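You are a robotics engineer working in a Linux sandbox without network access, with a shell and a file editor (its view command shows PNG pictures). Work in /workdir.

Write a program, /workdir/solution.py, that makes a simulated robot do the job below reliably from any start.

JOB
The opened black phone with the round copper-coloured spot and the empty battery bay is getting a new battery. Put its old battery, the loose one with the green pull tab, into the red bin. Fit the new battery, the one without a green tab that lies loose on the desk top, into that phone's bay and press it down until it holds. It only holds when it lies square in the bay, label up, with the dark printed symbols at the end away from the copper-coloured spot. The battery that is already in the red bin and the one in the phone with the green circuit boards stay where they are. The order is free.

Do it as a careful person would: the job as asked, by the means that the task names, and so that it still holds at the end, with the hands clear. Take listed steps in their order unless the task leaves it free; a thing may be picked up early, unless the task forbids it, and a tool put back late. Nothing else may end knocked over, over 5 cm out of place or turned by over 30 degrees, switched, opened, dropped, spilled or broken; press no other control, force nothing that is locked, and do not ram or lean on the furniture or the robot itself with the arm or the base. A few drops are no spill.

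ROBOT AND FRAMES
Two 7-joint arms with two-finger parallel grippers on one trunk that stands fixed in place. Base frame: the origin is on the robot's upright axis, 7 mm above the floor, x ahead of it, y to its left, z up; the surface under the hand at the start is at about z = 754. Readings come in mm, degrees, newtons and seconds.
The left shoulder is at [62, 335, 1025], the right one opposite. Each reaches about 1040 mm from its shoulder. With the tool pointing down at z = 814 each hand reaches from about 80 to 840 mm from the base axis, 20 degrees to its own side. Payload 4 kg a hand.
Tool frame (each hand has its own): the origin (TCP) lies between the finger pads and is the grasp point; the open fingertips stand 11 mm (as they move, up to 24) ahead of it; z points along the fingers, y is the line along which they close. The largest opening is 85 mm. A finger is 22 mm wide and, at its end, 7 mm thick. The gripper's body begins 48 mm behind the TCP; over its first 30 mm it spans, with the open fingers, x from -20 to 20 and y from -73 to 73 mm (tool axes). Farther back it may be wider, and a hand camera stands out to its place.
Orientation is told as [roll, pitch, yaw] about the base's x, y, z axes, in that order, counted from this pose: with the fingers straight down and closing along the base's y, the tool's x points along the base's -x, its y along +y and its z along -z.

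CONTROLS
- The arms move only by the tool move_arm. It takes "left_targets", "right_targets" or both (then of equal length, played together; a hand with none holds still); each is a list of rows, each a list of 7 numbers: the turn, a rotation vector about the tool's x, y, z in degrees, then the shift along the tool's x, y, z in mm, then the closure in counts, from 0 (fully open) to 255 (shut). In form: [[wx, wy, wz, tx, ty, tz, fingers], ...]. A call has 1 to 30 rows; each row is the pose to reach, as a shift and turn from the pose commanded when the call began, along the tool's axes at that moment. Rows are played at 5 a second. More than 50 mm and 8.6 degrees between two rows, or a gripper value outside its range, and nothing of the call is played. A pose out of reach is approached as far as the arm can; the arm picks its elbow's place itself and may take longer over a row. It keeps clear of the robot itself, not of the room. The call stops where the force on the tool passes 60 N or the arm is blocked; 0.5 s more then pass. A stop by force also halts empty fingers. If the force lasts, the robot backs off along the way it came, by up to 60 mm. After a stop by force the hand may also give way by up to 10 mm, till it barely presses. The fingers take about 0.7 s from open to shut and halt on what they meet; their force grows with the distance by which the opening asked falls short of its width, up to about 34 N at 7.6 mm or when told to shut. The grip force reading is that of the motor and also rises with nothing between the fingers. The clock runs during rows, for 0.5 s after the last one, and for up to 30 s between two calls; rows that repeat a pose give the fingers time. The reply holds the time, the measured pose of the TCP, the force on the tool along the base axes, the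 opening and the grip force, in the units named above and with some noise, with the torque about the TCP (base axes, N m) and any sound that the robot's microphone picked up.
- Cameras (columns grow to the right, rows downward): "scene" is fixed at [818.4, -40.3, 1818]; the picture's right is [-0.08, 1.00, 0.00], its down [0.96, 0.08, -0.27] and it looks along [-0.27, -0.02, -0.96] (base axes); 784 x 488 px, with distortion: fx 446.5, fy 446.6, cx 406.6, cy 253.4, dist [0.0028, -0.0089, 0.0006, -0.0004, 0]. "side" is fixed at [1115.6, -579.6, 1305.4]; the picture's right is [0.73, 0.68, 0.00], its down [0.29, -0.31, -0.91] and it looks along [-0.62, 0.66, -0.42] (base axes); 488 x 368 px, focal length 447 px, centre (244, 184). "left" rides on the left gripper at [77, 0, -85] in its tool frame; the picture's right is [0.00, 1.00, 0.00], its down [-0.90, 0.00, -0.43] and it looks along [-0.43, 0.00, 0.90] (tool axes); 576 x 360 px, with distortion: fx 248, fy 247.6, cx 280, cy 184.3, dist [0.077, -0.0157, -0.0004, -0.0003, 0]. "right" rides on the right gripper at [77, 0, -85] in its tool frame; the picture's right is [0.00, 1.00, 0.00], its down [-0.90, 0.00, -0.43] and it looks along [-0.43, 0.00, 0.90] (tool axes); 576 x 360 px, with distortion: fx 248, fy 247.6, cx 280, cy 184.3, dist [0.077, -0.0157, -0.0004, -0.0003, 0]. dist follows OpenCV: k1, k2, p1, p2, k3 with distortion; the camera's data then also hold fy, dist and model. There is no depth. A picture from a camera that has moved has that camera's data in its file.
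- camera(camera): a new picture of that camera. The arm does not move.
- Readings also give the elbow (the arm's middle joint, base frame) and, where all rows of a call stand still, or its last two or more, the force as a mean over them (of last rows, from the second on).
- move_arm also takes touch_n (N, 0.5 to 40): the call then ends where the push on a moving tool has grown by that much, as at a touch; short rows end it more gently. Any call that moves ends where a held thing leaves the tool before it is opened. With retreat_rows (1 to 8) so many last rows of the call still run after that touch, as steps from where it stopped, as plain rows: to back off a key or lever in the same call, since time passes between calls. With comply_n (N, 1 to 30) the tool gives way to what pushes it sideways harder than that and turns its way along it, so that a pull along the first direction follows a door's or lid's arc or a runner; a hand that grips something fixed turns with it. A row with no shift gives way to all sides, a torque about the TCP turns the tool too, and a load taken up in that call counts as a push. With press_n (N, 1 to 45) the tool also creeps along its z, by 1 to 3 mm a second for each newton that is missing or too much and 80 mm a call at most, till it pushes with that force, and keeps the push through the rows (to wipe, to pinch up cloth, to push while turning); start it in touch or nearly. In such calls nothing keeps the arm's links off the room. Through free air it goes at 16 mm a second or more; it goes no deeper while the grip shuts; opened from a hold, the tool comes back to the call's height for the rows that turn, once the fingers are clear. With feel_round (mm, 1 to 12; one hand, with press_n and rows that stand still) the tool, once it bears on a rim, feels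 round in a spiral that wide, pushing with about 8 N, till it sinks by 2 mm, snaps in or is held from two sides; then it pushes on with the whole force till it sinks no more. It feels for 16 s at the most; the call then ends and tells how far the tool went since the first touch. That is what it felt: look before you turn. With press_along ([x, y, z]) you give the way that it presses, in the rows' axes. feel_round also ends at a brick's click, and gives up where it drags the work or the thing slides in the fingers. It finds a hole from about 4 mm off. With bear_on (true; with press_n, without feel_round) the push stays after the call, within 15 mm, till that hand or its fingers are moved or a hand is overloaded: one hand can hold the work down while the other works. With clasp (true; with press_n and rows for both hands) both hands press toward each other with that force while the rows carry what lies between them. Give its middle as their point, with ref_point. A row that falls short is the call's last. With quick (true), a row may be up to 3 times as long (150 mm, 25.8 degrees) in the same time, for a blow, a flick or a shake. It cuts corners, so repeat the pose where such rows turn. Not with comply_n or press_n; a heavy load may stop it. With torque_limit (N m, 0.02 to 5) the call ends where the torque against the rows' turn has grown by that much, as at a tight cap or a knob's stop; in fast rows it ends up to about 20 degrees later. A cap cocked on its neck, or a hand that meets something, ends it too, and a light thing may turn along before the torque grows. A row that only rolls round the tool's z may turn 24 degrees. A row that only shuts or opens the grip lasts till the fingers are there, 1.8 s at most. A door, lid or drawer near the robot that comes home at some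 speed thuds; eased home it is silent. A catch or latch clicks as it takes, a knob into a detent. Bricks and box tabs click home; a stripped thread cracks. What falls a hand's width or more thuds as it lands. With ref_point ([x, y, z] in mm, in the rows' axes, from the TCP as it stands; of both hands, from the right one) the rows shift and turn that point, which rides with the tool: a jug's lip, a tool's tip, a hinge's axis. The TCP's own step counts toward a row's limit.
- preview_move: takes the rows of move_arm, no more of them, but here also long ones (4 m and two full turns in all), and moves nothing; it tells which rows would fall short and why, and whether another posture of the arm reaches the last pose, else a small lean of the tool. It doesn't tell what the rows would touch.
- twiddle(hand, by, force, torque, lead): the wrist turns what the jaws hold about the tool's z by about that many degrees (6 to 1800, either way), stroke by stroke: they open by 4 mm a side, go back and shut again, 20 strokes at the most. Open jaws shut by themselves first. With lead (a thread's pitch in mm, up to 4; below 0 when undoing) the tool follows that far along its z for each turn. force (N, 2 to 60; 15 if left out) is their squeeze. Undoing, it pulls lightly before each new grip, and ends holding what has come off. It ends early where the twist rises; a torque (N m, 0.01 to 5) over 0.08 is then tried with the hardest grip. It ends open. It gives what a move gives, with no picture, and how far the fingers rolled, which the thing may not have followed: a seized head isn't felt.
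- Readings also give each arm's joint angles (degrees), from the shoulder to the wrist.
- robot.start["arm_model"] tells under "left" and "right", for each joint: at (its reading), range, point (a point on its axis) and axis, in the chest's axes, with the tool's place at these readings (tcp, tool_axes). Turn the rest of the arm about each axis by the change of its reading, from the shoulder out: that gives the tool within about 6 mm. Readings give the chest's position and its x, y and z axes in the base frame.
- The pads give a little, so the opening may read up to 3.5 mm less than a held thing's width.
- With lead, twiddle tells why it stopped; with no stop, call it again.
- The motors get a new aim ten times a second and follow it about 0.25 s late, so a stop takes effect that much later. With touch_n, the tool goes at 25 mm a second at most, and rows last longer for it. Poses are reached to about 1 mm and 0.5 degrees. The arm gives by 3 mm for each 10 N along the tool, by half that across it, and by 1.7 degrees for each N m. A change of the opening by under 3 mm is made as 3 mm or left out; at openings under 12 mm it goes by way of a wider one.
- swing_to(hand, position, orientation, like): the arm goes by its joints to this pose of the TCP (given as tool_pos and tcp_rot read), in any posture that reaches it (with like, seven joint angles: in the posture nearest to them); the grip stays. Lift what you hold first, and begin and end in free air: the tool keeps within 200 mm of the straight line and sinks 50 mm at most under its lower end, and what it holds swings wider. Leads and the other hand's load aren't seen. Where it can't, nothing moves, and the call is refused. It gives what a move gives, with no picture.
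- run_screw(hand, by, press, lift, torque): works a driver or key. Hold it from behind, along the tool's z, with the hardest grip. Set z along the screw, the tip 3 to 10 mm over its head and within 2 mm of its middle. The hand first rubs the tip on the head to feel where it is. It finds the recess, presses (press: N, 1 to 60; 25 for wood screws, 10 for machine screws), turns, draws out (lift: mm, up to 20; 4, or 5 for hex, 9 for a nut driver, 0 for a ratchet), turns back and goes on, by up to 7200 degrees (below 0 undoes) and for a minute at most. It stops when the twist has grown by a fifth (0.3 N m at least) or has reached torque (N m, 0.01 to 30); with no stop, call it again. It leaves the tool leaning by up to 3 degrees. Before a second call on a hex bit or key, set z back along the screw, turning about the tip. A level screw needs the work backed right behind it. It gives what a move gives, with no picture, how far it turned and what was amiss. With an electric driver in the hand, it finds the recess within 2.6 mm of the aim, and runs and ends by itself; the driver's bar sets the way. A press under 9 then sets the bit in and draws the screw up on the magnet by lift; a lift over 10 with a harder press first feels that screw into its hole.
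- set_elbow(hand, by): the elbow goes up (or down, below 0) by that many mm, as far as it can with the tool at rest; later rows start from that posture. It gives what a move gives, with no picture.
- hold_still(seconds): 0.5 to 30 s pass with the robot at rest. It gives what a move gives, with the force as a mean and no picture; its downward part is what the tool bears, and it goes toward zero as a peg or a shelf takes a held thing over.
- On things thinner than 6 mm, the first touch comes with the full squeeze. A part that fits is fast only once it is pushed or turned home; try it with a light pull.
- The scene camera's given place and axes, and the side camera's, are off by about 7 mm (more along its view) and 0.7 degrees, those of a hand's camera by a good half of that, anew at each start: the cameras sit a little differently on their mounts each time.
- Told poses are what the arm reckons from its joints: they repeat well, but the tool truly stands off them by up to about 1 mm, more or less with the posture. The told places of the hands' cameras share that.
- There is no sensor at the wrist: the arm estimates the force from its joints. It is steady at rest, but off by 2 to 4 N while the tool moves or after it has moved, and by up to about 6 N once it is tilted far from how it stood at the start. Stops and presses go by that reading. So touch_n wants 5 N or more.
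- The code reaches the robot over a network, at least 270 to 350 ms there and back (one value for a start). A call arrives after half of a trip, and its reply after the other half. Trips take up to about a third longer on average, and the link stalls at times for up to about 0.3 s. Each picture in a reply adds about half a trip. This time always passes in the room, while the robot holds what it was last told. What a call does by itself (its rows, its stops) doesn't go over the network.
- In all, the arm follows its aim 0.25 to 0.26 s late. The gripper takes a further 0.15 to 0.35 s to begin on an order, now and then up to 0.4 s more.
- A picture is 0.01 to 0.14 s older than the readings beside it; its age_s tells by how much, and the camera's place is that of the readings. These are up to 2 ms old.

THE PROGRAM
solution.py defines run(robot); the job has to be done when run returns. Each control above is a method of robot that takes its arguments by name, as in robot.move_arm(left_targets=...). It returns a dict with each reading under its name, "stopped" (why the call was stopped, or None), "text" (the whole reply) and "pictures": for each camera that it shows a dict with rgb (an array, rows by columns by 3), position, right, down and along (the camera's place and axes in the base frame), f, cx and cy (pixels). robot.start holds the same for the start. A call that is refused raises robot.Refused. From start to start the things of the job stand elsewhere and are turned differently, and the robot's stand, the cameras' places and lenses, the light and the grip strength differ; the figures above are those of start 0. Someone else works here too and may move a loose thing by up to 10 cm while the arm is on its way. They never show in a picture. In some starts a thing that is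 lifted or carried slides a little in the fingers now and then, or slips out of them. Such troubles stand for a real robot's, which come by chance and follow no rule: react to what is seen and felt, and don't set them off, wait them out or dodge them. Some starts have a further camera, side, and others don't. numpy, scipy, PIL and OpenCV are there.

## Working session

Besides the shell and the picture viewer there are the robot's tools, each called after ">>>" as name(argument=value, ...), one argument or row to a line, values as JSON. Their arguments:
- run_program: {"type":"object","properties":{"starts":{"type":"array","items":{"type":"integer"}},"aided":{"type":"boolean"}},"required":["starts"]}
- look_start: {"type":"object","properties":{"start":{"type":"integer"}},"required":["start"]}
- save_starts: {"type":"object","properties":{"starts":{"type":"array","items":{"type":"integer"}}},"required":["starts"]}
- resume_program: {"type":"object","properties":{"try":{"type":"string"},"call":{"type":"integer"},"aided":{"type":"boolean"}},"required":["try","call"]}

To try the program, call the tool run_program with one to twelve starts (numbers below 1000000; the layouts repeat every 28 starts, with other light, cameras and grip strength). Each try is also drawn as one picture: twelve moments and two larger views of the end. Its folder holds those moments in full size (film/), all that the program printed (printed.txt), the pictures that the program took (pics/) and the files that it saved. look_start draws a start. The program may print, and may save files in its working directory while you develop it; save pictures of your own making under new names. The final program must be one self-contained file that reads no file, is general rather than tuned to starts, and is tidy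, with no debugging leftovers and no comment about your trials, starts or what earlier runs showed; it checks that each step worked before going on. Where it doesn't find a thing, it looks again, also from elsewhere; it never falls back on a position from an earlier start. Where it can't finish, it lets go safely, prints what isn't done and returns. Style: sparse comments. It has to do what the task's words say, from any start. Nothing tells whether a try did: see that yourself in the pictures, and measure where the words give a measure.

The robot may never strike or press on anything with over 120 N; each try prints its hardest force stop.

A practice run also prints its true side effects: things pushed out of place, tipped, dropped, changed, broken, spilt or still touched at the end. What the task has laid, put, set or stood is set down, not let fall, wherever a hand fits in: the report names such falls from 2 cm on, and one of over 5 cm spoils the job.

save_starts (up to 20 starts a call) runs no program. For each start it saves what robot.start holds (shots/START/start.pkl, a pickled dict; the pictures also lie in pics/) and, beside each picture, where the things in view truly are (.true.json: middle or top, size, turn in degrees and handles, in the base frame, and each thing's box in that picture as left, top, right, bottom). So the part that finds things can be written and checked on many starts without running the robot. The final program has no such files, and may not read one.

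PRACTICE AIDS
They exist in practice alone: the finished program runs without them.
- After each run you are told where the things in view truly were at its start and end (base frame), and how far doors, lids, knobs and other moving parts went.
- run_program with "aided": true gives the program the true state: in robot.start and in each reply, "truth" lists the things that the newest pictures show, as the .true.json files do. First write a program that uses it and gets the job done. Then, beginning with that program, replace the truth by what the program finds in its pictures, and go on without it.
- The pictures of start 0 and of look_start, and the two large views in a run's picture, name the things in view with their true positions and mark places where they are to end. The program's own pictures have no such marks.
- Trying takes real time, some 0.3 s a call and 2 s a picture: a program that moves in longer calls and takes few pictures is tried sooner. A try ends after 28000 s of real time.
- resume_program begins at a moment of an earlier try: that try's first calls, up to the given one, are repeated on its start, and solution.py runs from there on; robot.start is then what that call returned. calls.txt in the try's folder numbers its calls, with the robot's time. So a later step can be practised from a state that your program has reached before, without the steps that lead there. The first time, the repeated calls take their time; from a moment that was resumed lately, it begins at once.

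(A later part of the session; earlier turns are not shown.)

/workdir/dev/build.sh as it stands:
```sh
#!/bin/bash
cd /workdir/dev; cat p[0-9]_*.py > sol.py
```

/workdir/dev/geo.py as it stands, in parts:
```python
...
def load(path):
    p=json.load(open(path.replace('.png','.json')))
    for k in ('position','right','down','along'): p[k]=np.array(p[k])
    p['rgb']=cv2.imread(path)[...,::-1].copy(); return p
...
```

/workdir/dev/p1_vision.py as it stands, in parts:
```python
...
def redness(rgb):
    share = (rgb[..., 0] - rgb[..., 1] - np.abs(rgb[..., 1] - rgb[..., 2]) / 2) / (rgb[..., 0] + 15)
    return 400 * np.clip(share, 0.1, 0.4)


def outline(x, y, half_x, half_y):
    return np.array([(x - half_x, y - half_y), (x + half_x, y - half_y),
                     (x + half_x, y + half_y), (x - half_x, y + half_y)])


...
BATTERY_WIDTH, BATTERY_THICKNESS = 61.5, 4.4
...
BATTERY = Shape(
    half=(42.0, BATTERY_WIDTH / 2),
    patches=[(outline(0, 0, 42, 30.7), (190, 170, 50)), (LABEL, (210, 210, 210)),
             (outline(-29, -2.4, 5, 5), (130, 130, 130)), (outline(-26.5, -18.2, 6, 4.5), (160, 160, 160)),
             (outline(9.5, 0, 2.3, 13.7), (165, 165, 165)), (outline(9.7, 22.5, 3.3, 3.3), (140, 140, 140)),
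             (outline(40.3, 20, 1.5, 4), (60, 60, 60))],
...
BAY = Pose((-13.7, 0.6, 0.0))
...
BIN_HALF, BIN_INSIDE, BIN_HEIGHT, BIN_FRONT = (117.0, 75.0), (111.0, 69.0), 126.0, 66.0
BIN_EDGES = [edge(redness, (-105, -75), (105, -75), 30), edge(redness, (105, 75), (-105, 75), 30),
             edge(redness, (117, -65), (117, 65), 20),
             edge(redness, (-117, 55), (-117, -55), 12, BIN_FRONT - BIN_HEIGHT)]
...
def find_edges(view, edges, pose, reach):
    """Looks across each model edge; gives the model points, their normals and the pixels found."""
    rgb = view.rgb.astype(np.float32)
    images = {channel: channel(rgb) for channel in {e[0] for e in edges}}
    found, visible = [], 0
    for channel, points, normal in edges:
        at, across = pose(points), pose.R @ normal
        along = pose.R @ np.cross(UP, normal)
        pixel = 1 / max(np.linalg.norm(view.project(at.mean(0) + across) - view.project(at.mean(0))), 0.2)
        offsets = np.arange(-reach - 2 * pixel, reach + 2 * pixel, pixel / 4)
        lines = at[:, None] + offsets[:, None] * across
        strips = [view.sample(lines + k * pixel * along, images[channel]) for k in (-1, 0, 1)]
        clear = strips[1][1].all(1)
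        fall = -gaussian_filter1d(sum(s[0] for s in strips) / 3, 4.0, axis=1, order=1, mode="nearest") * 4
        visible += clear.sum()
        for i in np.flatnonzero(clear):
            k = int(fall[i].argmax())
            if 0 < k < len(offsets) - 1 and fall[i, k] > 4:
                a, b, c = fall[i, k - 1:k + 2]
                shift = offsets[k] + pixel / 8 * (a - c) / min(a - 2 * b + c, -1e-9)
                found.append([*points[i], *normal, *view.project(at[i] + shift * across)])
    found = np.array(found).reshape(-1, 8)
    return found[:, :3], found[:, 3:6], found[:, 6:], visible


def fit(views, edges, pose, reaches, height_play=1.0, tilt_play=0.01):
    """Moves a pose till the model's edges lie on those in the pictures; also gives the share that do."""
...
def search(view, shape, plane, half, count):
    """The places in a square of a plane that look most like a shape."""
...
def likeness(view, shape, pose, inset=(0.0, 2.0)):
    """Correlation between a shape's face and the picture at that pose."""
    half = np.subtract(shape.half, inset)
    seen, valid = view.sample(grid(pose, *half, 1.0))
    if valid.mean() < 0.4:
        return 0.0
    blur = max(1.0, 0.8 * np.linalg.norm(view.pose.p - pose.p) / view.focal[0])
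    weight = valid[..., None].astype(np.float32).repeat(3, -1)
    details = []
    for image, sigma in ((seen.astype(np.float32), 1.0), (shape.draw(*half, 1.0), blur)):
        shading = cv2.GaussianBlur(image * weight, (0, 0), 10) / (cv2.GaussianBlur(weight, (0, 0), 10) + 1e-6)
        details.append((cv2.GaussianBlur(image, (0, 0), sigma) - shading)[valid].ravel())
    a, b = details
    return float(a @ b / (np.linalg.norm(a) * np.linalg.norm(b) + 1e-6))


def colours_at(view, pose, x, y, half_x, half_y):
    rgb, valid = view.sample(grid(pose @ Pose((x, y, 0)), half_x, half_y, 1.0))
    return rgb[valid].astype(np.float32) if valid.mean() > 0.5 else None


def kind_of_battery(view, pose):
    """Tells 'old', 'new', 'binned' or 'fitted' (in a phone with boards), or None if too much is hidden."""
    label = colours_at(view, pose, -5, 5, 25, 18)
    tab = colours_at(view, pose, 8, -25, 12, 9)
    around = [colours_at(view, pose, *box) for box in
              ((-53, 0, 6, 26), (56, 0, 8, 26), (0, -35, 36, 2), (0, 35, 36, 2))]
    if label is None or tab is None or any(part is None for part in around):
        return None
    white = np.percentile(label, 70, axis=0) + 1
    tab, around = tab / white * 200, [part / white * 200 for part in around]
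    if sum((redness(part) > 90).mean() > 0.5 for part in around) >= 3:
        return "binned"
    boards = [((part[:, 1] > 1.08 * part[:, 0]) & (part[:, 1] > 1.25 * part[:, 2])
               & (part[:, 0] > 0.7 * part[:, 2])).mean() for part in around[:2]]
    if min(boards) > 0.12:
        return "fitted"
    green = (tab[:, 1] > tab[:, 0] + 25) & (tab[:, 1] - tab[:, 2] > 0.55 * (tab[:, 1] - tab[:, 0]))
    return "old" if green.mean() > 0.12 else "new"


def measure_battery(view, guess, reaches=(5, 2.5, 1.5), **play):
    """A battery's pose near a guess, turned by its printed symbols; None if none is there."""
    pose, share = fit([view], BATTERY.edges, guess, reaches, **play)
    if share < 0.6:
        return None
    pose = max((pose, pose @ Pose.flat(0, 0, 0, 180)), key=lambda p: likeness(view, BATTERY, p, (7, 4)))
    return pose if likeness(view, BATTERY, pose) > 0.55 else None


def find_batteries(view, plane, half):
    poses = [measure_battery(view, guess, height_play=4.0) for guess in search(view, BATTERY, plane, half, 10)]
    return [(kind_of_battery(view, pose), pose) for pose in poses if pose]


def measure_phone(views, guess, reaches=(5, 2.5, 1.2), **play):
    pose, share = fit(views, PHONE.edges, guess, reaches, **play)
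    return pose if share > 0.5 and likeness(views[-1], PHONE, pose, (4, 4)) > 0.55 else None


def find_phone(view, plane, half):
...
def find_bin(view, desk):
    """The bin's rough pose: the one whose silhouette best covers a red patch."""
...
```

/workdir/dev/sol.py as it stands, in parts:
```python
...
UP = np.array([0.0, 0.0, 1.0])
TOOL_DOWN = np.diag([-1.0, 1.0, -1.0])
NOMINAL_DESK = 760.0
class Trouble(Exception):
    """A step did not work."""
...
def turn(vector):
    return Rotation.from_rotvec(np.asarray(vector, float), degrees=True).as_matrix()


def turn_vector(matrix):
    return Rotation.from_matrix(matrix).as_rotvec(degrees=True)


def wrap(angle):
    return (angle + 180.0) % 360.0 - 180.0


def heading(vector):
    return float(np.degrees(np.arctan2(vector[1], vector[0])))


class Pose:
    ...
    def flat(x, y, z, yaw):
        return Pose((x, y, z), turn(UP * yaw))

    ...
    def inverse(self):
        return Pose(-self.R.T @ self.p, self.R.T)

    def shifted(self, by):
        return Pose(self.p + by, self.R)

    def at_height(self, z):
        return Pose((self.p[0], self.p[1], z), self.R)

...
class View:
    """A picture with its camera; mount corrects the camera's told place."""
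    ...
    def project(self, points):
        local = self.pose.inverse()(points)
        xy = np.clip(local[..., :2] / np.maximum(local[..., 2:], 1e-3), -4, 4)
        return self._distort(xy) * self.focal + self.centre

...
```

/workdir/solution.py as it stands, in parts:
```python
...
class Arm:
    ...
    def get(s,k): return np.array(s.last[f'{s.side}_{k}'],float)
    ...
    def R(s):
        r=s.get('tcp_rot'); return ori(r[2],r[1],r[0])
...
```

View /tmp/m.png

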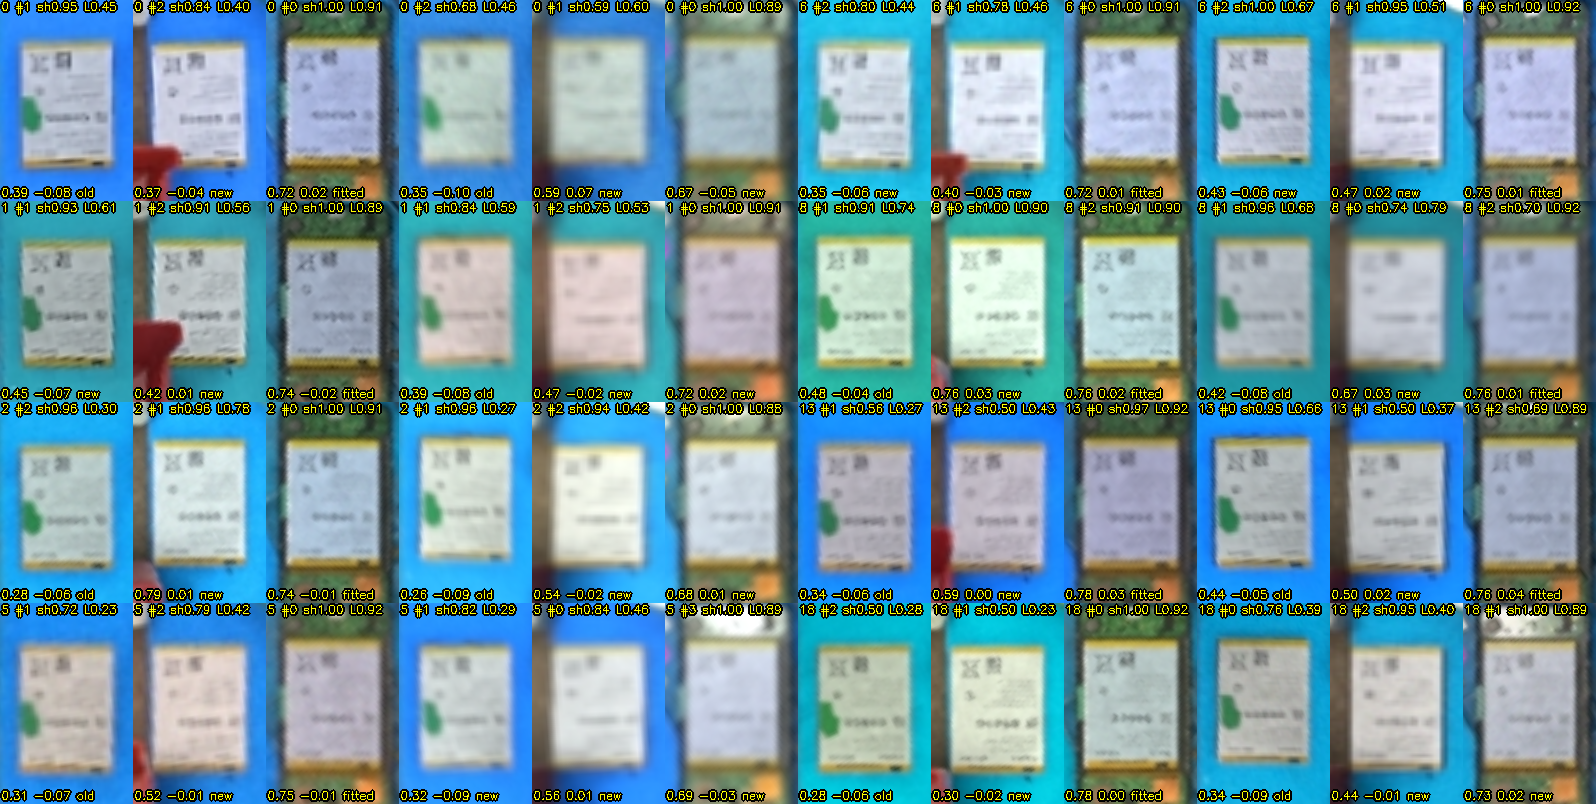

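```bash
cd /workdir/dev; python3 - <<'E'
s=open('p1_vision.py').read()
s=s.replace("""    images = {channel: channel(rgb) for channel in {e[0] for e in edges}}
""","""    light = 255 * (rgb / 255) ** 2.2
    images = {channel: channel(rgb if channel is redness else light) for channel in {e[0] for e in edges}}
""").replace("fall[i, k] > 4","fall[i, k] > 1.5")
open('p1_vision.py','w').write(s)
E
./build.sh; cat > t_det3.py <<'E'
from sol import *
import pickle,json,glob,time,sys
np.set_printoptions(suppress=True,precision=2,linewidth=200)
S={k:[] for k in ('old','new','fit')}
for s in range(28):
    d=pickle.load(open(f'../shots/{s}/start.pkl','rb'))
    T={t['name']:t for t in json.load(open(f'../shots/{s}/pics/000_scene.true.json'))['things']}
    tp=lambda n:Pose.flat(*T[n]['centre'],T[n]['yaw']+90)
    old=tp('green-tab battery')
    new=old@(Pose.flat(509,153,756,3).inverse()@Pose.flat(694,-158,756,93))
    fitd=old@(Pose.flat(509,153,756,3).inverse()@Pose.flat(587,-57,764,64))
    for c in ('scene','right'):
        v=View(d['pictures'][c])
        for k,ref in zip(S,(old,new,fitd)):
            G=search(v,BATTERY,Pose(ref.p+[0,0,2]),35,1)
            if not G: continue
            p,sh=fit([v],BATTERY.edges,G[0],(5,2.5,1.5),4.0)
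            if abs(wrap(p.yaw-ref.yaw))>90: p=p@Pose.flat(0,0,0,180)
            w=np.percentile(colours_at(v,p,-5,5,25,18),70,axis=0)
            def ch(*b):
                m=np.median(colours_at(v,p,*b),0)/w; return [(m[1]-m[0])/m[1],(m[1]-m[2])/m[1],m.max()]
            S[k].append([sh,p.p[2]-ref.p[2]-2,likeness(v,BATTERY,p),likeness(v,BATTERY,p,(7,4)),*ch(10,-24,4,2),*ch(-54,0,6,24),*ch(58,-18,8,10),*ch(54,12,5,6),ch(0,35,36,1)[2]])
print('share dz L Lin | tab gr gb v | sym-end | board | orange | side')
for k in S:
    print(k,len(S[k])); print(np.percentile(S[k],[0,5,50,95,100],axis=0))
E
python3 t_det3.py
```

```text
share dz L Lin | tab gr gb v | sym-end | board | orange | side
old 56
[[ 0.79 -9.77  0.26  0.23  0.45  0.19  0.63  0.51 -0.92  0.79  0.49 -0.91  0.81  0.49 -0.97  0.79  0.7 ]
 [ 0.86 -5.56  0.45  0.35  0.5   0.23  0.64  0.59 -0.76  0.93  0.57 -0.71  0.96  0.59 -0.77  0.93  0.84]
 [ 1.   -0.36  0.61  0.44  0.57  0.31  0.67  0.78 -0.33  1.12  0.75 -0.31  1.15  0.76 -0.31  1.13  1.03]
 [ 1.    4.6   0.73  0.49  0.62  0.38  0.7   0.99 -0.    1.43  0.97  0.    1.44  0.98 -0.    1.43  1.28]
 [ 1.    8.02  0.78  0.5   0.65  0.4   0.75  0.99  0.04  1.54  0.99  0.05  1.56  0.99  0.02  1.51  1.33]]
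new 56
[[ 0.84 -7.6   0.41  0.42 -0.03 -0.01  0.97  0.5  -0.94  0.71 -0.61 -1.25  0.4   0.49 -0.97  0.67  0.67]
 [ 0.91 -4.41  0.48  0.47 -0.02 -0.01  0.97  0.59 -0.8   0.82 -0.21 -1.07  0.49  0.61 -0.91  0.79  0.76]
 [ 0.99  0.26  0.76  0.72 -0.    0.    0.99  0.74 -0.33  1.03  0.77 -0.42  0.65  0.76 -0.36  1.    0.93]
 [ 1.    3.87  0.87  0.78  0.01  0.01  1.01  0.97 -0.01  1.29  0.97 -0.06  0.86  0.98 -0.02  1.26  1.18]
 [ 1.    6.61  0.91  0.79  0.01  0.02  1.02  0.99  0.03  1.35  0.99  0.    0.94  0.99  0.03  1.31  1.28]]
fit 56
[[ 1.   -7.22  0.88  0.61 -0.01 -0.01  0.99 -0.04  0.09  0.48 -0.06  0.23  0.25 -0.15  0.34  0.58  0.26]
 [ 1.   -3.03  0.89  0.69 -0.01 -0.01  1.   -0.    0.13  0.49 -0.05  0.24  0.51 -0.12  0.36  0.6   0.29]
 [ 1.    1.24  0.91  0.74 -0.    0.    1.02  0.21  0.31  0.6  -0.01  0.28  0.61 -0.04  0.39  0.68  0.39]
 [ 1.    4.26  0.92  0.77  0.01  0.01  1.03  0.3   0.4   1.03  0.02  0.33  0.65  0.06  0.43  0.78  0.44]
 [ 1.    9.1   0.93  0.78  0.01  0.02  1.04  0.32  0.41  1.24  0.05  0.35  0.67  0.08  0.47  0.82  0.45]]
```

```bash
cd /workdir/dev; python3 - <<'E'
s=open('p1_vision.py').read()
a=s.index('def kind_of_battery'); b=s.index('def measure_battery')
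s=s[:a]+'''def kind_of_battery(view, pose):
    """Tells 'old', 'new', 'binned' or 'fitted' (between green boards), or None if too much is hidden."""
    def green(rgb):
        return ((rgb[:, 0] < 0.9 * rgb[:, 1]) & (rgb[:, 2] < 0.85 * rgb[:, 1])).mean()

    label, tab = colours_at(view, pose, -5, 5, 25, 18), colours_at(view, pose, 10, -24, 5, 3)
    if label is None or tab is None:
        return None
    gain = 200 / (np.percentile(label, 70, axis=0) + 1)
    if green(tab * gain) > 0.3:
        return "old"
    around = [colours_at(view, pose, *box) for box in
              ((-53, 0, 6, 26), (62, 0, 14, 28), (0, -36, 36, 2), (0, 36, 36, 2))]
    if any(part is None for part in around):
        return None
    if sum((redness(part * gain) > 70).mean() > 0.5 for part in around) >= 3:
        return "binned"
    return "fitted" if green(np.vstack(around[:2]) * gain) > 0.08 else "new"


'''+s[b:]
s=s.replace("details.append((cv2.GaussianBlur(image, (0, 0), sigma) - shading)[valid].ravel())","details.append(np.tanh((cv2.GaussianBlur(image, (0, 0), sigma) - shading)[valid].ravel() / 25))")
s=s.replace("likeness(view, BATTERY, pose) > 0.55","likeness(view, BATTERY, pose) > 0.42")
open('p1_vision.py','w').write(s)
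E
cat > p2_hand.py <<'E'
# ---------------------------------------------------------------- the hands

FULL_OPENING = 85.3


def fingertip(opening):
    """How far the fingertips stand ahead of the TCP; they swing forward as they close."""
    return float(np.sqrt(57.5 ** 2 - (opening / 2 - 5.7) ** 2) - 33.0)


def tool(position, yaw, lean=0.0):
    """The tool pointing down; a lean above 0 tips the wrist away from the camera's side."""
    return Pose(position, turn(UP * yaw) @ turn((0, lean, 0)) @ TOOL_DOWN)


def tool_yaw(pose):
    return wrap(heading(pose.R[:, 1]) - 90)


def finger_points(opening):
    """Outer points of one finger with its links, in the tool frame."""
    pad, tip = opening / 2, fingertip(opening)
    profile = [(11, pad, tip), (11, pad + 8, tip), (11, pad + 14, tip - 8), (11, pad, tip - 42),
               (20, pad + 3, tip - 40), (20, pad + 15, tip - 40), (13, pad + 32, tip - 47),
               (8, max(pad + 32, 68), -60), (8, 70, -85), (20, 10, -70)]
    return np.array([(side * x, y, z) for x, y, z in profile for side in (-1, 1)], float)


class Hand:
    def __init__(self, robot, side, readings):
        self.robot, self.side, self.readings = robot, side, readings
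        self.outward = 1 if side == "left" else -1
        model = robot.start["arm_model"][side]
        joints = np.array(model["point"], float)
        self.shoulder = joints[1] + robot.start["chest position"]
        self.arm_length = np.linalg.norm(joints[3] - joints[1]) + np.linalg.norm(joints[5] - joints[3])
        self.hand_length = np.linalg.norm(model["tcp"] - joints[5])
        self.aim = self.pose
        self.closure = 0
        self.mount = None

    def read(self, name):
        return np.array(self.readings[f"{self.side}_{name}"], float)

    @property
    def pose(self):
        rotation = Rotation.from_euler("xyz", self.read("tcp_rot"), degrees=True).as_matrix()
        return Pose(self.read("tool_pos"), rotation @ TOOL_DOWN)

    @property
    def opening(self):
        return float(self.read("gripper_width"))

    @property
    def holding(self):
        return abs(self.opening - BATTERY_WIDTH) < 5.5 and self.read("finger_force") > 8

    def spare_reach(self, pose):
        wrist = pose((0, 0, -self.hand_length))
        return self.arm_length - np.linalg.norm(wrist - self.shoulder)

    def spin(self, start, goal, roll):
        """The turn about the vertical to a goal that keeps the wrist roll in range, and that roll."""
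        swing = heading(goal.p - self.shoulder) - heading(start.p - self.shoulder)
        short = wrap(tool_yaw(goal) - tool_yaw(start))
        ways = [(by, roll + self.outward * (swing - by)) for by in (short, short - 360, short + 360)]
        return ways[0] if abs(ways[0][1]) < 185 or abs(short) < 10 else min(ways, key=lambda way: abs(way[1]))

    def play(self, rows, **options):
        rows = [[float(v) for v in row] + [self.closure] for row in rows]
        reply = self.robot.move_arm(**{f"{self.side}_targets": rows}, **options)
        self.readings.update(reply)
        return reply

    def move(self, *goals, speed=200.0, **options):
        """Goes through the goals in straight lines; gives the reason if it was stopped."""
        path, start, roll = [], self.aim, self.read("joint angles")[6]
        for goal in goals:
            spin, roll = self.spin(start, goal, roll)
            rest = turn_vector((turn(UP * spin) @ start.R).T @ goal.R)
            count = max(np.linalg.norm(goal.p - start.p) * 5 / speed, (abs(spin) + np.linalg.norm(rest)) / 8, 1)
            for share in np.linspace(0, 1, int(np.ceil(count)) + 1)[1:]:
                path.append(Pose(start.p + share * (goal.p - start.p),
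                                 turn(UP * spin * share) @ start.R @ turn(rest * share)))
            start = goal
        for first in range(0, len(path), 30):
            part = path[first:first + 30]
            steps = [self.aim.inverse() @ pose for pose in part]
            stopped = self.play([[*turn_vector(step.R), *step.p] for step in steps], **options)["stopped"]
            miss = part[-1].inverse() @ self.pose
            trust = 1.0 if stopped or np.linalg.norm(miss.p) > 3 else 0.4
            self.aim = part[-1] @ Pose(trust * miss.p, turn(trust * turn_vector(miss.R)))
            if stopped:
                return stopped
        return None

    def go(self, *goals, speed=200.0):
        stopped = self.move(*goals, speed=speed)
        if not stopped and np.linalg.norm(self.pose.p - goals[-1].p) > 4:
            stopped = self.move(goals[-1], speed=speed)
        if stopped or np.linalg.norm(self.pose.p - goals[-1].p) > 6:
            raise Trouble(f"the {self.side} hand did not get there ({stopped or 'out of reach'})")

    def settle(self, goal, tolerance):
        for _ in range(5):
            self.go(goal, speed=60)
            if np.all(np.abs(self.pose.p - goal.p) < tolerance):
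                break

    def touch_down(self, lowest, speed=10.0, force=6.0):
        """Sinks till something is felt; tells whether it was."""
        return bool(self.move(self.aim.at_height(lowest), speed=speed, touch_n=force))

    def set_opening(self, opening):
        self.closure = int(np.clip(round(255 * (1 - opening / FULL_OPENING)), 0, 255))
        self.play([np.zeros(6)])

    def look(self, held=None):
        """A picture by the hand's camera, without the fingers and a battery held at that pose."""
        view = View(self.robot.camera(camera=self.side)["pictures"][self.side], self.mount)
        blocks = [finger_points(self.opening) * (1, side, 1) for side in (-1, 1)]
        if held:
            blocks.append(held([(*corner, 0) for corner in outline(0, 0, *BATTERY.half)]))
        for block in blocks:
            hull = cv2.convexHull(np.round(view.project(self.pose(block))).astype(np.int32))
            cv2.fillConvexPoly(view.clear, hull, 0)
            cv2.polylines(view.clear, [hull], True, 0, 8 if self.mount else 36)
        return view


E
cat > p3_job.py <<'E'
# ---------------------------------------------------------------- the job

GRIP_OPENING, READY_OPENING, RELEASE_OPENING = 52.0, 72.0, 67.0
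TRAVEL_HEIGHT = 200.0


class Job:
    def __init__(self, robot):
        self.robot = robot
        readings = dict(robot.start)
        self.left, self.right = Hand(robot, "left", readings), Hand(robot, "right", readings)
        self.desk = NOMINAL_DESK
        self.places = {}

    def survey(self, view):
        plane = Pose((580, 0, self.desk + 3))
        for kind, pose in find_batteries(view, plane, 350):
            if kind in ("old", "new"):
                self.places.setdefault(kind, pose)
        for name, pose in (("phone", find_phone(view, plane.shifted(4 * UP), 350)), ("bin", find_bin(view, self.desk))):
            if pose:
                self.places.setdefault(name, pose)

    def calibrate(self, hand):
        middle = np.array([510, 40 * hand.outward, self.desk])
        views = []
        for spin, lean, height in ((0, 0, 230), (0, 18, 190), (50, -12, 200), (100, 10, 190), (150, -8, 200), (180, 20, 190)):
            hand.go(tool(middle + UP * height, spin * hand.outward, lean))
            views.append(hand.look())
        hand.mount, self.desk = calibrate(views, Pose(middle))

    def park(self, hand):
        if hand.pose.p[2] < self.desk + TRAVEL_HEIGHT - 5:
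            hand.go(hand.aim.at_height(self.desk + TRAVEL_HEIGHT))
        hand.go(tool((380, 330 * hand.outward, self.desk + 330), tool_yaw(hand.aim)))

    def close_up(self, hand, kind, flip):
        pose = self.places[kind]
        hand.go(tool((*pose.p[:2], self.desk + TRAVEL_HEIGHT), pose.yaw + flip))
        for height in (130, 60, 30):
            hand.go(tool((*pose.p[:2], self.desk + height), pose.yaw + flip))
            view = hand.look()
            pose = measure_battery(view, pose.at_height(self.desk + 3), height_play=3)
            if not pose:
                found = [p for k, p in find_batteries(view, Pose(hand.pose.p).at_height(self.desk + 3), 160) if k == kind]
                if not found:
                    raise Trouble("lost")
                pose = found[0]
        return pose

    def grasp(self, hand, battery, flip, gap):
        hand.set_opening(READY_OPENING)
        ground = battery.p[2] - BATTERY_THICKNESS + fingertip(READY_OPENING)
        grip = tool((*battery.p[:2], ground + 7), battery.yaw + flip)
        hand.go(grip)
        hand.touch_down(ground - 5)
        hand.readings.update(self.robot.hold_still(seconds=0.5))
        ground = hand.pose.p[2] - fingertip(hand.opening)
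        hand.settle(grip.at_height(ground + gap + fingertip(BATTERY_WIDTH - 1)), (1, 1, 0.3))
        hand.set_opening(GRIP_OPENING)
        print('ground', ground, 'battery top', battery.p[2])
        held = hand.pose.inverse() @ battery
        self.in_hand(hand, held)
        hand.go(hand.aim.shifted(25 * UP), speed=60)
        return self.in_hand(hand, held)

    def in_hand(self, hand, held):
        view = hand.look()
        pose = measure_battery(view, hand.pose @ held, height_play=1, tilt_play=2)
        held = hand.pose.inverse() @ pose
        print('held', held.p, turn_vector(held.R @ TOOL_DOWN))
        return held

    def bin_old(self):
        hand = self.left
        self.calibrate(hand)
        rough = self.places["bin"]
        hand.go(tool(rough((-75, 0, 90)), rough.yaw + 155, 32))
        box, share = fit([hand.look()], BIN_EDGES, rough.at_height(self.desk + BIN_HEIGHT), (30, 12, 4, 2))
        battery = self.close_up(hand, "old", 180)
        held = self.grasp(hand, battery, 180, 0.6)
        for lean in range(8, 32):
            inside = tool(box((-46, 0, 36 - BIN_HEIGHT)), box.yaw + 180 - 30 * hand.outward, lean)
            off = box.inverse()(inside((0, 0, -70)))[1]
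            inside = inside.shifted(-off * box.R[:, 1])
            if min(hand.spare_reach(inside), hand.spare_reach(inside.shifted(140 * UP))) > 8:
                break
        print('lean', lean, off)
        hand.go(hand.aim.at_height(self.desk + 180), inside.at_height(self.desk + 180))
        held = self.in_hand(hand, held)
        fit([hand.look(held)], BIN_EDGES, box, (12, 4, 2))
        hand.move(inside.shifted(15 * UP), speed=25, touch_n=8)
        self.robot.camera(camera='scene'); hand.look()
        hand.touch_down(inside.p[2] - 25)
        self.robot.camera(camera='scene'); hand.look()
        hand.set_opening(RELEASE_OPENING)
        hand.look()
        hand.go(hand.aim.at_height(self.desk + 180), speed=80)
        hand.look()
        self.park(hand)

    def fit_new(self):
        hand = self.right
        self.calibrate(hand)
        phone = self.places["phone"]
        for height in (130, 50):
            hand.go(tool((*phone.p[:2], self.desk + height), phone.yaw))
            phone = find_phone(hand.look(), Pose(phone.p).at_height(self.desk + 7), 130)
        battery = self.close_up(hand, "new", 0)
        held = self.grasp(hand, battery, 0, 1.2)
        for height in (30, 12, 6, 3.5, 3.5):
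            hand.go((phone @ BAY).shifted(height * UP) @ held.inverse(), speed=120)
            held = self.in_hand(hand, held)
            phone = measure_phone([hand.look(held)], phone) or phone
            rel = (phone @ BAY).inverse() @ hand.pose @ held
            print('rel', rel.p, turn_vector(rel.R))
        hand.set_opening(RELEASE_OPENING)
        hand.go(hand.aim.shifted(20 * UP))
        hand.set_opening(85)
        def check():
            view = hand.look()
            ph = measure_phone([view], phone); b = measure_battery(view, ph @ BAY, height_play=3, tilt_play=4)
            rel = (ph @ BAY).inverse() @ b
            print('seat', rel.p, turn_vector(rel.R))
        check()
        hand.set_opening(0)
        hand.touch_down(phone.p[2] + 18)
        for f in (10, 20, 30, 40):
            r = hand.play([np.zeros(6)] * 10, press_n=f)
            print([l for l in r['text'].split('\n') if not l.startswith(('left_', 'right_', 'chest'))])
        hand.aim = hand.pose
        hand.go(hand.aim.shifted(25 * UP))
        hand.set_opening(85)
        check()
        self.park(hand)


def run(robot):
    job = Job(robot)
    for name in ("scene", "right", "left"):
        job.survey(View(robot.start["pictures"][name]))
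        if len(job.places) == 4: break
    job.park(job.right)
    job.bin_old()
    job.fit_new()
E
cat > debug.py <<'E'


np.set_printoptions(suppress=True, precision=2, linewidth=200)
Pose.__repr__ = lambda s: f"<{s.p} yaw {s.yaw:.2f} tilt {s.tilt:.1f}>"
import pickle as _pk, traceback as _tb, sys as _sys
class _Spy:
    def __init__(s, r):
        s.r, s.start, s.Refused, s.n, s.T = r, r.start, r.Refused, 0, {}
        s.truth(r.start)
    def truth(s, rep):
        for t in rep.get('truth') or []:
            if t['name'] in ('green-tab battery', 'new battery', 'opened black phone', 'red battery bin'):
                v = (t['centre'], t['yaw'], t['tilt'])
                if s.T.get(t['name']) != v: print('      TRUE', t['name'], *v)
                s.T[t['name']] = v
    def __getattr__(s, name):
        def call(**k):
            rep = getattr(s.r, name)(**k); s.n += 1
            if name == 'camera': print(f'  #{s.n} cam', k['camera'])
            elif 't' in rep:
                side = 'left' if 'left_targets' in k else 'right' if 'right_targets' in k else getattr(_Spy, 'side', 'left'); _Spy.side = side
                g = lambda n: rep[f'{side}_{n}']
                extra = [l for l in rep['text'].split('\n') if not l.startswith(('left', 'right', 'chest', 't:'))]
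                print(f'  #{s.n} t{rep["t"]} {side[0]}', g('tool_pos'), g('tcp_rot'), 'F', g('force'), 'w', g('gripper_width'), g('finger_force'), 'j4,7', g('joint angles')[3], g('joint angles')[6], *[f'{a}={b}' for a, b in k.items() if 'targets' not in a], *extra)
            s.truth(rep)
            return rep
        return call
def _trace(name, depth=[0]):
    f = globals()[name]
    def g(*a, **k):
        depth[0] += 1
        try: r = f(*a, **k)
        finally: depth[0] -= 1
        if depth[0] == 0: print('   ', name, r if name != 'calibrate' else (r[0].p, turn_vector(r[0].R), r[1]))
        return r
    globals()[name] = g
for _n in ('calibrate', 'fit', 'measure_battery', 'find_batteries', 'measure_phone', 'find_phone', 'find_bin'): _trace(_n)
_views = {}
_look = Hand.look
def _look2(s, *a, **k):
    v = _look(s, *a, **k); _views[s.robot.n] = dict(side=s.side, p=v.pose.p, R=v.pose.R, tp=s.pose.p, tR=s.pose.R, w=s.opening, clear=cv2.imencode('.png', v.clear)[1], told=(v.told.p, v.told.R)); return v
Hand.look = _look2
_run = run
def run(robot):
    out = _sys.stdout; _sys.stdout = open('log.txt', 'w', buffering=1)
    try: _run(_Spy(robot))
    except Exception: print('CRASH', _tb.format_exc())
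    finally:
        _sys.stdout = out; _pk.dump(_views, open('views.pkl', 'wb'))
        print(''.join([l[:160] for l in open('log.txt') if l.startswith(('CRASH', 'Not', 'Done', 'Retry'))][-8:]))
E
cat > build.sh <<'E'
#!/bin/bash
cd /workdir/dev; cat p[0-9]_*.py > sol.py
if [ "$1" = final ]; then cp sol.py ../solution.py; else cat sol.py $1 debug.py > ../solution.py; fi
E
./build.sh; (OMP_NUM_THREADS=1 python3 t_det.py 0 6 > /tmp/a.txt & OMP_NUM_THREADS=1 python3 t_det.py 18 24 > /tmp/b.txt; wait); cat /tmp/a.txt /tmp/b.txt | sed -E 's/ P[^|]*//g'
```

```text
0 b4/-2 f4/-1 n5/-1 n118/-97 o3/-2| f7/-0 n8/-0 n127/84 o11/-1| ? o6/-2
1 b6/-0 f12/1 n13/1 n138/88 o12/0| f5/1 n4/-0 o2/-0| ? n364/-90 n147/-29
2 b16/-2 f19/-1 n17/-1 o22/-2| f8/-1 f266/114 n11/-0 o11/-1| ? f2/-0 o4/1
3 b3/-1 f3/0 n4/-0 n126/-93 o1/-1| b9/-1 f6/-1 n7/-1 o7/-1| n364/-90 n150/-29
4 b8/-1 f5/0 n6/-0 o8/-1| ? n6/-2 o3/-1| f2/-0 o3/-0
5 b21/-0 f19/1 n18/0 n108/-92| f5/-0 n6/-0 o2/-0| f6/-0 n358/-91
18 b16/-1 f18/0 n17/-0 o18/-0| b8/-1 f5/-0 n3/-1 o4/-1| f7/1 n9/0 o7/-0
19 b15/-1 f13/-0 n13/-0 n135/-96 o14/-1| f3/1 n5/-0 o5/1| b7/-0 n143/-28 o1/-0
20 b6/-2 f10/-0 n8/-0 o12/-1| f8/-0 n9/-1 o7/-1| f9/-1 n358/-91
21 b6/-1 f1/0 n1/0 o5/-0| ? f3/0 n2/-1 o5/-0| f1/0 n363/-90
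22 b6/-2 f10/-1 n11/-1 o10/-1| ? b15/-2 n7/-1 o7/-1| f8/2 n364/-91
23 b22/-1 f21/-0 n20/-0 o25/-1| b11/-0 f5/0 n8/-0 o3/-0| f9/0 f277/115 n12/-1 o5/-0
```

>>> run_program(
  starts=[0],
  aided=true,
)

```text
start 0: the program ran to its end; ended at 121 s after 82 calls; force stops 0; side effects: none; picture: runs/005_start0/film.png
truly, at the start (base frame, mm): green-tab battery middle [509.0, 153.0, 756.0], turned -87.0 degrees; red battery bin middle [834.0, -42.0, 818.0], turned -88.0 degrees; opened black phone middle [397.0, 15.0, 760.0], turned -27.0 degrees; needle cap middle [525.0, -264.0, 871.0], turned -87.0 degrees; spirit bottle cap middle [584.0, 244.0, 859.0], turned -87.0 degrees; steel tweezers middle [420.0, -201.0, 761.0], turned -65.0 degrees; tweezer leg middle [415.0, -209.0, 761.0], turned to -0.0 degrees (shut 0.0, open 4.0); grey back shell middle [434.0, -103.0, 760.0], turned -75.0 degrees; speaker cover middle [366.0, -46.0, 762.0], turned -27.0 degrees; needle bottle middle [525.0, -264.0, 808.0], turned -87.0 degrees; cased phone middle [419.0, 252.0, 758.0], turned -99.0 degrees; flat pry tool middle [407.0, -250.0, 758.0], turned -61.0 degrees; board cover middle [422.0, 63.0, 762.0], turned -27.0 degrees; white phone plug middle [342.0, 308.0, 756.0], turned 96.0 degrees
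truly, at the end (base frame, mm): green-tab battery middle [798.0, -63.0, 762.0], turned -118.0 degrees; red battery bin middle [834.0, -42.0, 818.0], turned -88.0 degrees; opened black phone middle [397.0, 15.0, 760.0], turned -27.0 degrees; new battery middle [698.0, -158.0, 756.0], turned 3.0 degrees; old phone screw middle [634.0, -171.0, 758.0], turned -57.0 degrees; old phone screw middle [632.0, -177.0, 758.0], turned -20.0 degrees; shield can middle [632.0, -134.0, 757.0], turned -92.0 degrees; old phone screw middle [632.0, -184.0, 758.0], turned -51.0 degrees; old phone screw middle [627.0, -174.0, 758.0], turned -74.0 degrees; old phone screw middle [635.0, -193.0, 758.0], turned -20.0 degrees; yellow flex strip middle [622.0, -140.0, 757.0], turned -77.0 degrees; old phone screw middle [635.0, -205.0, 758.0], turned -25.0 degrees; old phone screw middle [627.0, -201.0, 758.0], turned -47.0 degrees; shield can middle [613.0, -154.0, 757.0], turned -78.0 degrees; pink pull tab middle [624.0, -110.0, 757.0], turned -62.0 degrees; shield can middle [609.0, -127.0, 757.0], turned -83.0 degrees
truly, parts that move: tweezer leg turns from 0 (shut) to 4 (open) degrees: -0 at the start, -0 to -0 on the way, -0 at the end; heat plate dial turns from 0 (shut) to 240 (open) degrees: 0 at the start, 0 to 0 on the way, 0 at the end; heat plate switch turns from -12 (shut) to 12 (open) degrees: -12 at the start, -12 to -12 on the way, -12 at the end; precision screwdriver swivel cap turns from 0 (shut) to 360 (open) degrees: -0 at the start, -0 to -0 on the way, -0 at the end; green battery pull tab turns from 0 (shut) to 150 (open) degrees: 7.9 at the start, 7.2 to 7.9 on the way, 7.2 at the end; pad Enter key slides from 0 (shut) to 2 (open) mm: -0 at the start, -0 to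 -0 on the way, -0 at the end; pad plus key slides from 0 (shut) to 2 (open) mm: -0 at the start, -0 to -0 on the way, -0 at the end; pad minus key slides from 0 (shut) to 2 (open) mm: -0 at the start, -0 to -0 on the way, -0 at the end
CRASH Traceback (most recent call last):
```

```bash
cd /workdir/runs/005_start0; grep -v ' cam ' log.txt | sed -n '12,200p' | sed -e 's/, /,/g' | cut -c1-210 | awk 'NR<37 || NR>44'
```

```text
  #10 t21.0 l [510.0,40.0,959.7] [0.0,-8.2,149.9] F [0.6,-0.4,-0.5] w 85.3 0.0 j4,7 64.4 10.5
  #12 t23.9 l [509.4,40.2,950.6] [0.0,20.0,-179.9] F [1.5,-0.2,-0.2] w 85.3 0.0 j4,7 96.9 -22.2
    calibrate (array([ 4.05,-2.07, 5.69]),array([ 0.11, 0.13,-0.72]),758.1433888615386)
  #14 t26.7 l [758.4,-41.5,976.4] [0.0,31.8,156.8] F [-0.3,-0.3,0.9] w 85.3 0.1 j4,7 52.0 6.9
      TRUE new battery [694.0,-158.0,756.0] 3.0 0
    fit (<[834.42 -41.82 879.81] yaw 1.85 tilt 0.0>,0.9176470588235294)
  #16 t30.4 l [509.4,156.2,957.7] [-0.2,0.3,-178.7] F [0.2,-0.4,-0.4] w 85.3 0.0 j4,7 87.9 -5.0
  #17 t31.8 l [508.8,157.1,888.1] [0.2,0.1,-178.6] F [-0.8,-1.1,0.6] w 85.3 0.1 j4,7 94.3 -1.9
    measure_battery <[507.57 153.07 756.99] yaw 2.72 tilt 0.0>
  #19 t33.5 l [508.1,153.6,817.4] [0.0,-0.2,-177.3] F [-0.3,-0.2,0.4] w 85.3 0.2 j4,7 98.0 0.7
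    measure_battery <[507.39 153.18 757.08] yaw 2.65 tilt 0.0>
  #21 t35.7 l [507.2,152.4,788.5] [0.1,-0.1,-177.3] F [0.3,0.6,0.1] w 85.3 0.0 j4,7 99.2 2.0
    measure_battery <[507.37 153.16 757.2 ] yaw 2.84 tilt 0.0>
  #23 t37.7 l [507.2,152.5,788.6] [0.1,-0.1,-177.3] F [0.2,0.3,0.0] w 72.4 0.1 j4,7 99.2 2.0
  #24 t38.7 l [506.7,152.7,775.9] [0.0,-0.2,-177.3] F [-0.4,-0.3,-0.2] w 72.4 0.1 j4,7 99.7 2.7
  #25 t40.9 l [507.2,153.7,769.1] [0.0,-0.1,-177.3] F [-0.3,-0.6,0.7] w 72.4 0.1 j4,7 99.8 3.0 touch_n=6.0 stopped in row 7 (left hand): the force on the tool changed by as much as was asked; the commanded pose
  #26 t42.2 l [507.2,153.6,769.1] [0.0,-0.1,-177.3] F [-0.5,-0.1,0.5] w 72.4 0.1 j4,7 99.8 2.9 seconds=0.5
  #27 t43.4 l [507.2,152.5,772.8] [0.0,0.3,-177.3] F [-0.8,-1.3,-0.3] w 72.4 0.0 j4,7 100.1 2.6
  #28 t44.8 l [507.4,152.5,773.2] [0.0,0.3,-177.3] F [-1.3,-1.4,0.9] w 61.9 30.4 j4,7 100.0 2.5
      TRUE green-tab battery [508.0,153.0,756.0] -88.0 0
ground 753.3557695721843 battery top 757.2035450283795
    measure_battery <[506.72 152.79 756.42] yaw 2.27 tilt 0.8>
held [-0.75 -0.32 16.78] [   1.73    0.23 -179.56]
  #30 t46.8 l [507.2,152.6,798.1] [0.0,0.4,-177.3] F [1.3,-0.7,-0.6] w 61.9 29.4 j4,7 99.3 1.0
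      TRUE green-tab battery [508.0,153.0,781.0] -88.0 0
      TRUE green-tab battery [509.0,153.0,781.0] -88.0 0
    measure_battery <[507.06 152.47 781.15] yaw 2.25 tilt 0.8>
held [-0.26  0.13 16.95] [   1.83    0.23 -179.54]
lean 24 14.235867905669252
  #32 t50.9 l [789.7,-57.7,938.2] [0.0,23.9,152.1] F [-0.2,-1.8,1.1] w 61.9 29.9 j4,7 17.1 4.3
      TRUE green-tab battery [797.0,-61.0,923.0] -118.0 24
      TRUE green-tab battery [797.0,-61.0,922.0] -118.0 23
    measure_battery <[795.03 -60.09 922.25] yaw -28.41 tilt 22.6>
held [-1.13 -0.38 16.95] [   1.96    0.25 -179.52]
      TRUE green-tab battery [796.0,-61.0,922.0] -118.0 23
    fit (<[834.29 -41.7  880.  ] yaw 1.79 tilt 0.0>,0.9215686274509803)
  #43 t67.3 l [788.6,-56.6,937.4] [-0.1,23.7,152.1] F [0.5,-0.7,-0.7] w 67.3 0.0 j4,7 17.6 4.2
  #45 t68.8 l [789.3,-57.3,957.7] [-0.1,23.9,152.1] F [1.2,-1.4,1.4] w 67.3 0.0 j4,7 9.3 2.2
  #46 t72.9 l [380.8,332.7,1086.8] [0.3,0.3,151.7] F [0.8,-0.6,-0.1] w 67.3 0.0 j4,7 98.5 30.1
  #47 t75.5 r [509.6,-39.9,986.6] [-0.2,0.2,0.1] F [-0.1,0.5,-1.0] w 85.3 0.2 j4,7 69.8 125.3
  #49 t77.4 r [509.7,-39.5,948.9] [0.2,17.8,0.2] F [1.2,-0.4,-2.0] w 85.3 0.1 j4,7 53.7 132.2
  #51 t80.7 r [510.4,-40.7,959.0] [0.1,-11.9,-50.1] F [1.0,-0.3,-2.7] w 85.3 0.1 j4,7 75.7 72.2
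  #53 t83.7 r [509.5,-39.7,947.9] [0.1,10.1,-100.0] F [-0.2,1.9,-1.3] w 85.3 0.0 j4,7 83.7 41.5
  #55 t86.8 r [510.6,-40.4,958.1] [0.0,-8.0,-150.2] F [-1.3,1.6,-1.1] w 85.3 0.0 j4,7 63.5 -7.2
  #57 t89.8 r [510.0,-39.5,948.4] [-0.1,20.0,-180.0] F [-0.5,-0.9,-1.0] w 85.3 0.0 j4,7 96.1 -49.8
    calibrate (array([ 1.2 ,-0.27,-0.89]),array([ 0.44, 0.35,-0.31]),754.4650053546708)
  #59 t94.9 r [398.9,20.2,884.0] [-0.1,0.2,62.8] F [1.4,0.4,-0.4] w 85.3 0.0 j4,7 92.6 -149.4
    find_phone <[396.23  14.17 763.72] yaw 62.63 tilt 0.0>
  #61 t97.0 r [396.7,13.5,804.2] [0.2,0.1,62.4] F [-0.3,-1.2,1.3] w 85.3 0.1 j4,7 98.4 -145.7
    find_phone <[395.97  14.31 763.57] yaw 62.65 tilt 0.0>
  #63 t100.7 r [691.9,-153.5,955.2] [0.0,0.1,92.4] F [0.3,-0.4,-0.9] w 85.3 0.0 j4,7 37.2 -98.2
  #64 t101.9 r [691.4,-152.6,884.7] [-0.1,0.1,92.3] F [0.4,0.5,-0.9] w 85.3 0.1 j4,7 46.9 -97.1
    measure_battery <[ 693.69 -157.43  756.22] yaw 93.03 tilt 0.0>
  #66 t103.6 r [694.1,-157.3,815.3] [-0.2,0.0,92.9] F [0.1,0.4,-0.6] w 85.3 0.0 j4,7 52.0 -95.3
    measure_battery <[ 693.66 -157.54  756.79] yaw 92.87 tilt 0.0>
  #68 t105.3 r [692.8,-157.5,783.3] [0.1,0.1,92.9] F [0.6,0.7,-1.6] w 85.3 0.1 j4,7 53.2 -95.0
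    measure_battery <[ 693.66 -157.17  757.09] yaw 92.84 tilt 0.0>
  #70 t107.3 r [693.2,-157.4,784.2] [0.0,0.0,92.9] F [0.7,1.1,-0.8] w 72.4 0.0 j4,7 53.2 -95.0
  #71 t108.3 r [693.9,-157.3,775.5] [0.1,0.0,92.9] F [0.5,-0.3,-0.9] w 72.4 0.0 j4,7 53.2 -94.9
  #72 t110.5 r [694.3,-157.4,769.2] [0.2,0.0,92.9] F [0.0,1.0,-0.9] w 72.4 0.9 j4,7 53.2 -94.9 touch_n=6.0 stopped in row 6 (right hand): the force on the tool changed by as much as was asked; the commanded pos
  #73 t111.8 r [694.3,-157.4,769.2] [0.1,0.0,92.9] F [-0.2,0.9,-1.2] w 72.4 0.8 j4,7 53.3 -94.9 seconds=0.5
  #74 t112.8 r [692.9,-156.2,773.2] [0.0,0.0,92.9] F [0.5,0.4,-2.1] w 72.4 0.0 j4,7 53.6 -95.0
  #75 t113.8 r [693.9,-157.5,773.0] [0.1,0.0,92.9] F [0.8,1.1,-2.1] w 72.4 0.0 j4,7 53.3 -94.9
  #76 t114.8 r [693.8,-157.4,773.1] [0.0,0.0,92.9] F [0.7,1.1,-2.1] w 72.4 0.0 j4,7 53.3 -94.9
  #77 t115.8 r [693.6,-156.5,774.0] [0.0,0.0,92.9] F [1.0,0.8,-0.8] w 72.4 0.2 j4,7 53.2 -95.0
  #78 t116.8 r [693.9,-157.5,773.2] [0.1,0.0,92.9] F [-0.4,1.6,-0.4] w 72.4 0.0 j4,7 53.3 -94.9
  #79 t118.2 r [694.3,-156.6,778.3] [-0.7,-0.1,92.9] F [-2.6,-0.6,5.5] w 52.7 1.1 j4,7 54.3 -94.9
      TRUE new battery [698.0,-158.0,756.0] 3.0 0
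ground 753.4557695721843 battery top 757.086469286142
    measure_battery <[ 698.3  -157.    756.75] yaw 93.12 tilt 0.9>
held [ 0.64 -3.71 21.59] [-0.98 -0.78 -0.22]
  #81 t120.2 r [693.5,-157.7,798.6] [-0.3,0.0,92.8] F [-1.6,-0.3,-2.7] w 52.4 0.1 j4,7 53.2 -95.1
    measure_battery None
CRASH Traceback (most recent call last):
  File "solution.py",line 791,in run
    try: _run(_Spy(robot))
         ~~~~^^^^^^^^^^^^^
  File "solution.py",line 745,in run
    job.fit_new()
    ~~~~~~~~~~~^^
  File "solution.py",line 710,in fit_new
    held = self.grasp(hand,battery,0,1.2)
  File "solution.py",line 665,in grasp
    return self.in_hand(hand,held)
           ~~~~~~~~~~~~^^^^^^^^^^^^
  File "solution.py",line 670,in in_hand
    held = hand.pose.inverse() @ pose
           ~~~~~~~~~~~~~~~~~~~~^~~~~~
  File "solution.py",line 45,in __matmul__
    return Pose(self(other.p),self.R @ other.R)
                     ^^^^^^^
AttributeError: 'NoneType' object has no attribute 'p'
```

```bash
cd /workdir/runs/005_start0; grep -E '#(25) ' log.txt | sed 's/.*touch_n//'; sed -n '/#35 /,/#43 /p' log.txt | grep -v ' cam ' | sed -e 's/, /,/g' | cut -c1-150; cd pics; ls *.png | tail -22 | tr '\n' ' '; python3 - <<'E'
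import cv2,glob,numpy as np
R=sorted(glob.glob('*_right.png')); L=sorted(glob.glob('*_left.png')); S=sorted(glob.glob('*_scene.png'))
z=lambda f,b,k:cv2.resize(cv2.imread(f)[b[1]:b[3],b[0]:b[2]],(576,360),interpolation=cv2.INTER_CUBIC)
full=(0,0,576,360); mid=(136,150,424,330)
cv2.imwrite('/tmp/m.png',np.vstack([np.hstack([z(L[-7],mid,2),z(L[-3],full,1),z(S[-1],(290,310,530,460),1)]),np.hstack([z(R[-3],mid,2),z(R[-2],mid,2),z(L[-1],full,2)])]))
E
```

```text
=6.0 stopped in row 7 (left hand): the force on the tool changed by as much as was asked; the commanded pose now lies on the row's line, as far along as the tool got
  #35 t58.2 l [789.2,-57.5,804.5] [0.0,23.9,152.1] F [2.1,-1.6,-0.2] w 61.9 29.9 j4,7 35.1 9.8 touch_n=8
      TRUE green-tab battery [796.0,-61.0,789.0] -118.0 24
  #38 t61.7 l [789.6,-57.2,793.1] [-0.1,23.8,152.1] F [1.5,-1.5,2.3] w 61.9 30.1 j4,7 35.0 9.8 touch_n=6.0 stopped in row 9 (left hand): the force on 
      TRUE green-tab battery [796.0,-61.0,778.0] -118.0 23
      TRUE red battery bin [834.0,-42.0,819.0] -88.0 1
  #41 t64.0 l [789.5,-57.1,792.8] [-0.1,23.8,152.1] F [1.3,-1.4,1.3] w 67.3 0.0 j4,7 35.1 9.9
      TRUE green-tab battery [798.0,-63.0,762.0] -118.0 1
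      TRUE red battery bin [834.0,-42.0,818.0] -88.0 1
  #43 t67.3 l [788.6,-56.6,937.4] [-0.1,23.7,152.1] F [0.5,-0.7,-0.7] w 67.3 0.0 j4,7 17.6 4.2
039_left.png 041_left.png 042_left.png 045_scene.png 046_left.png 048_scene.png 049_left.png 051_left.png 054_left.png 059_right.png 061_right.png 064_right.png 066_right.png 069_right.png 071_right.png 074_right.png 076_right.png 080_right.png 082_right.png 084_right.png 097_right.png 100_right.png 
```

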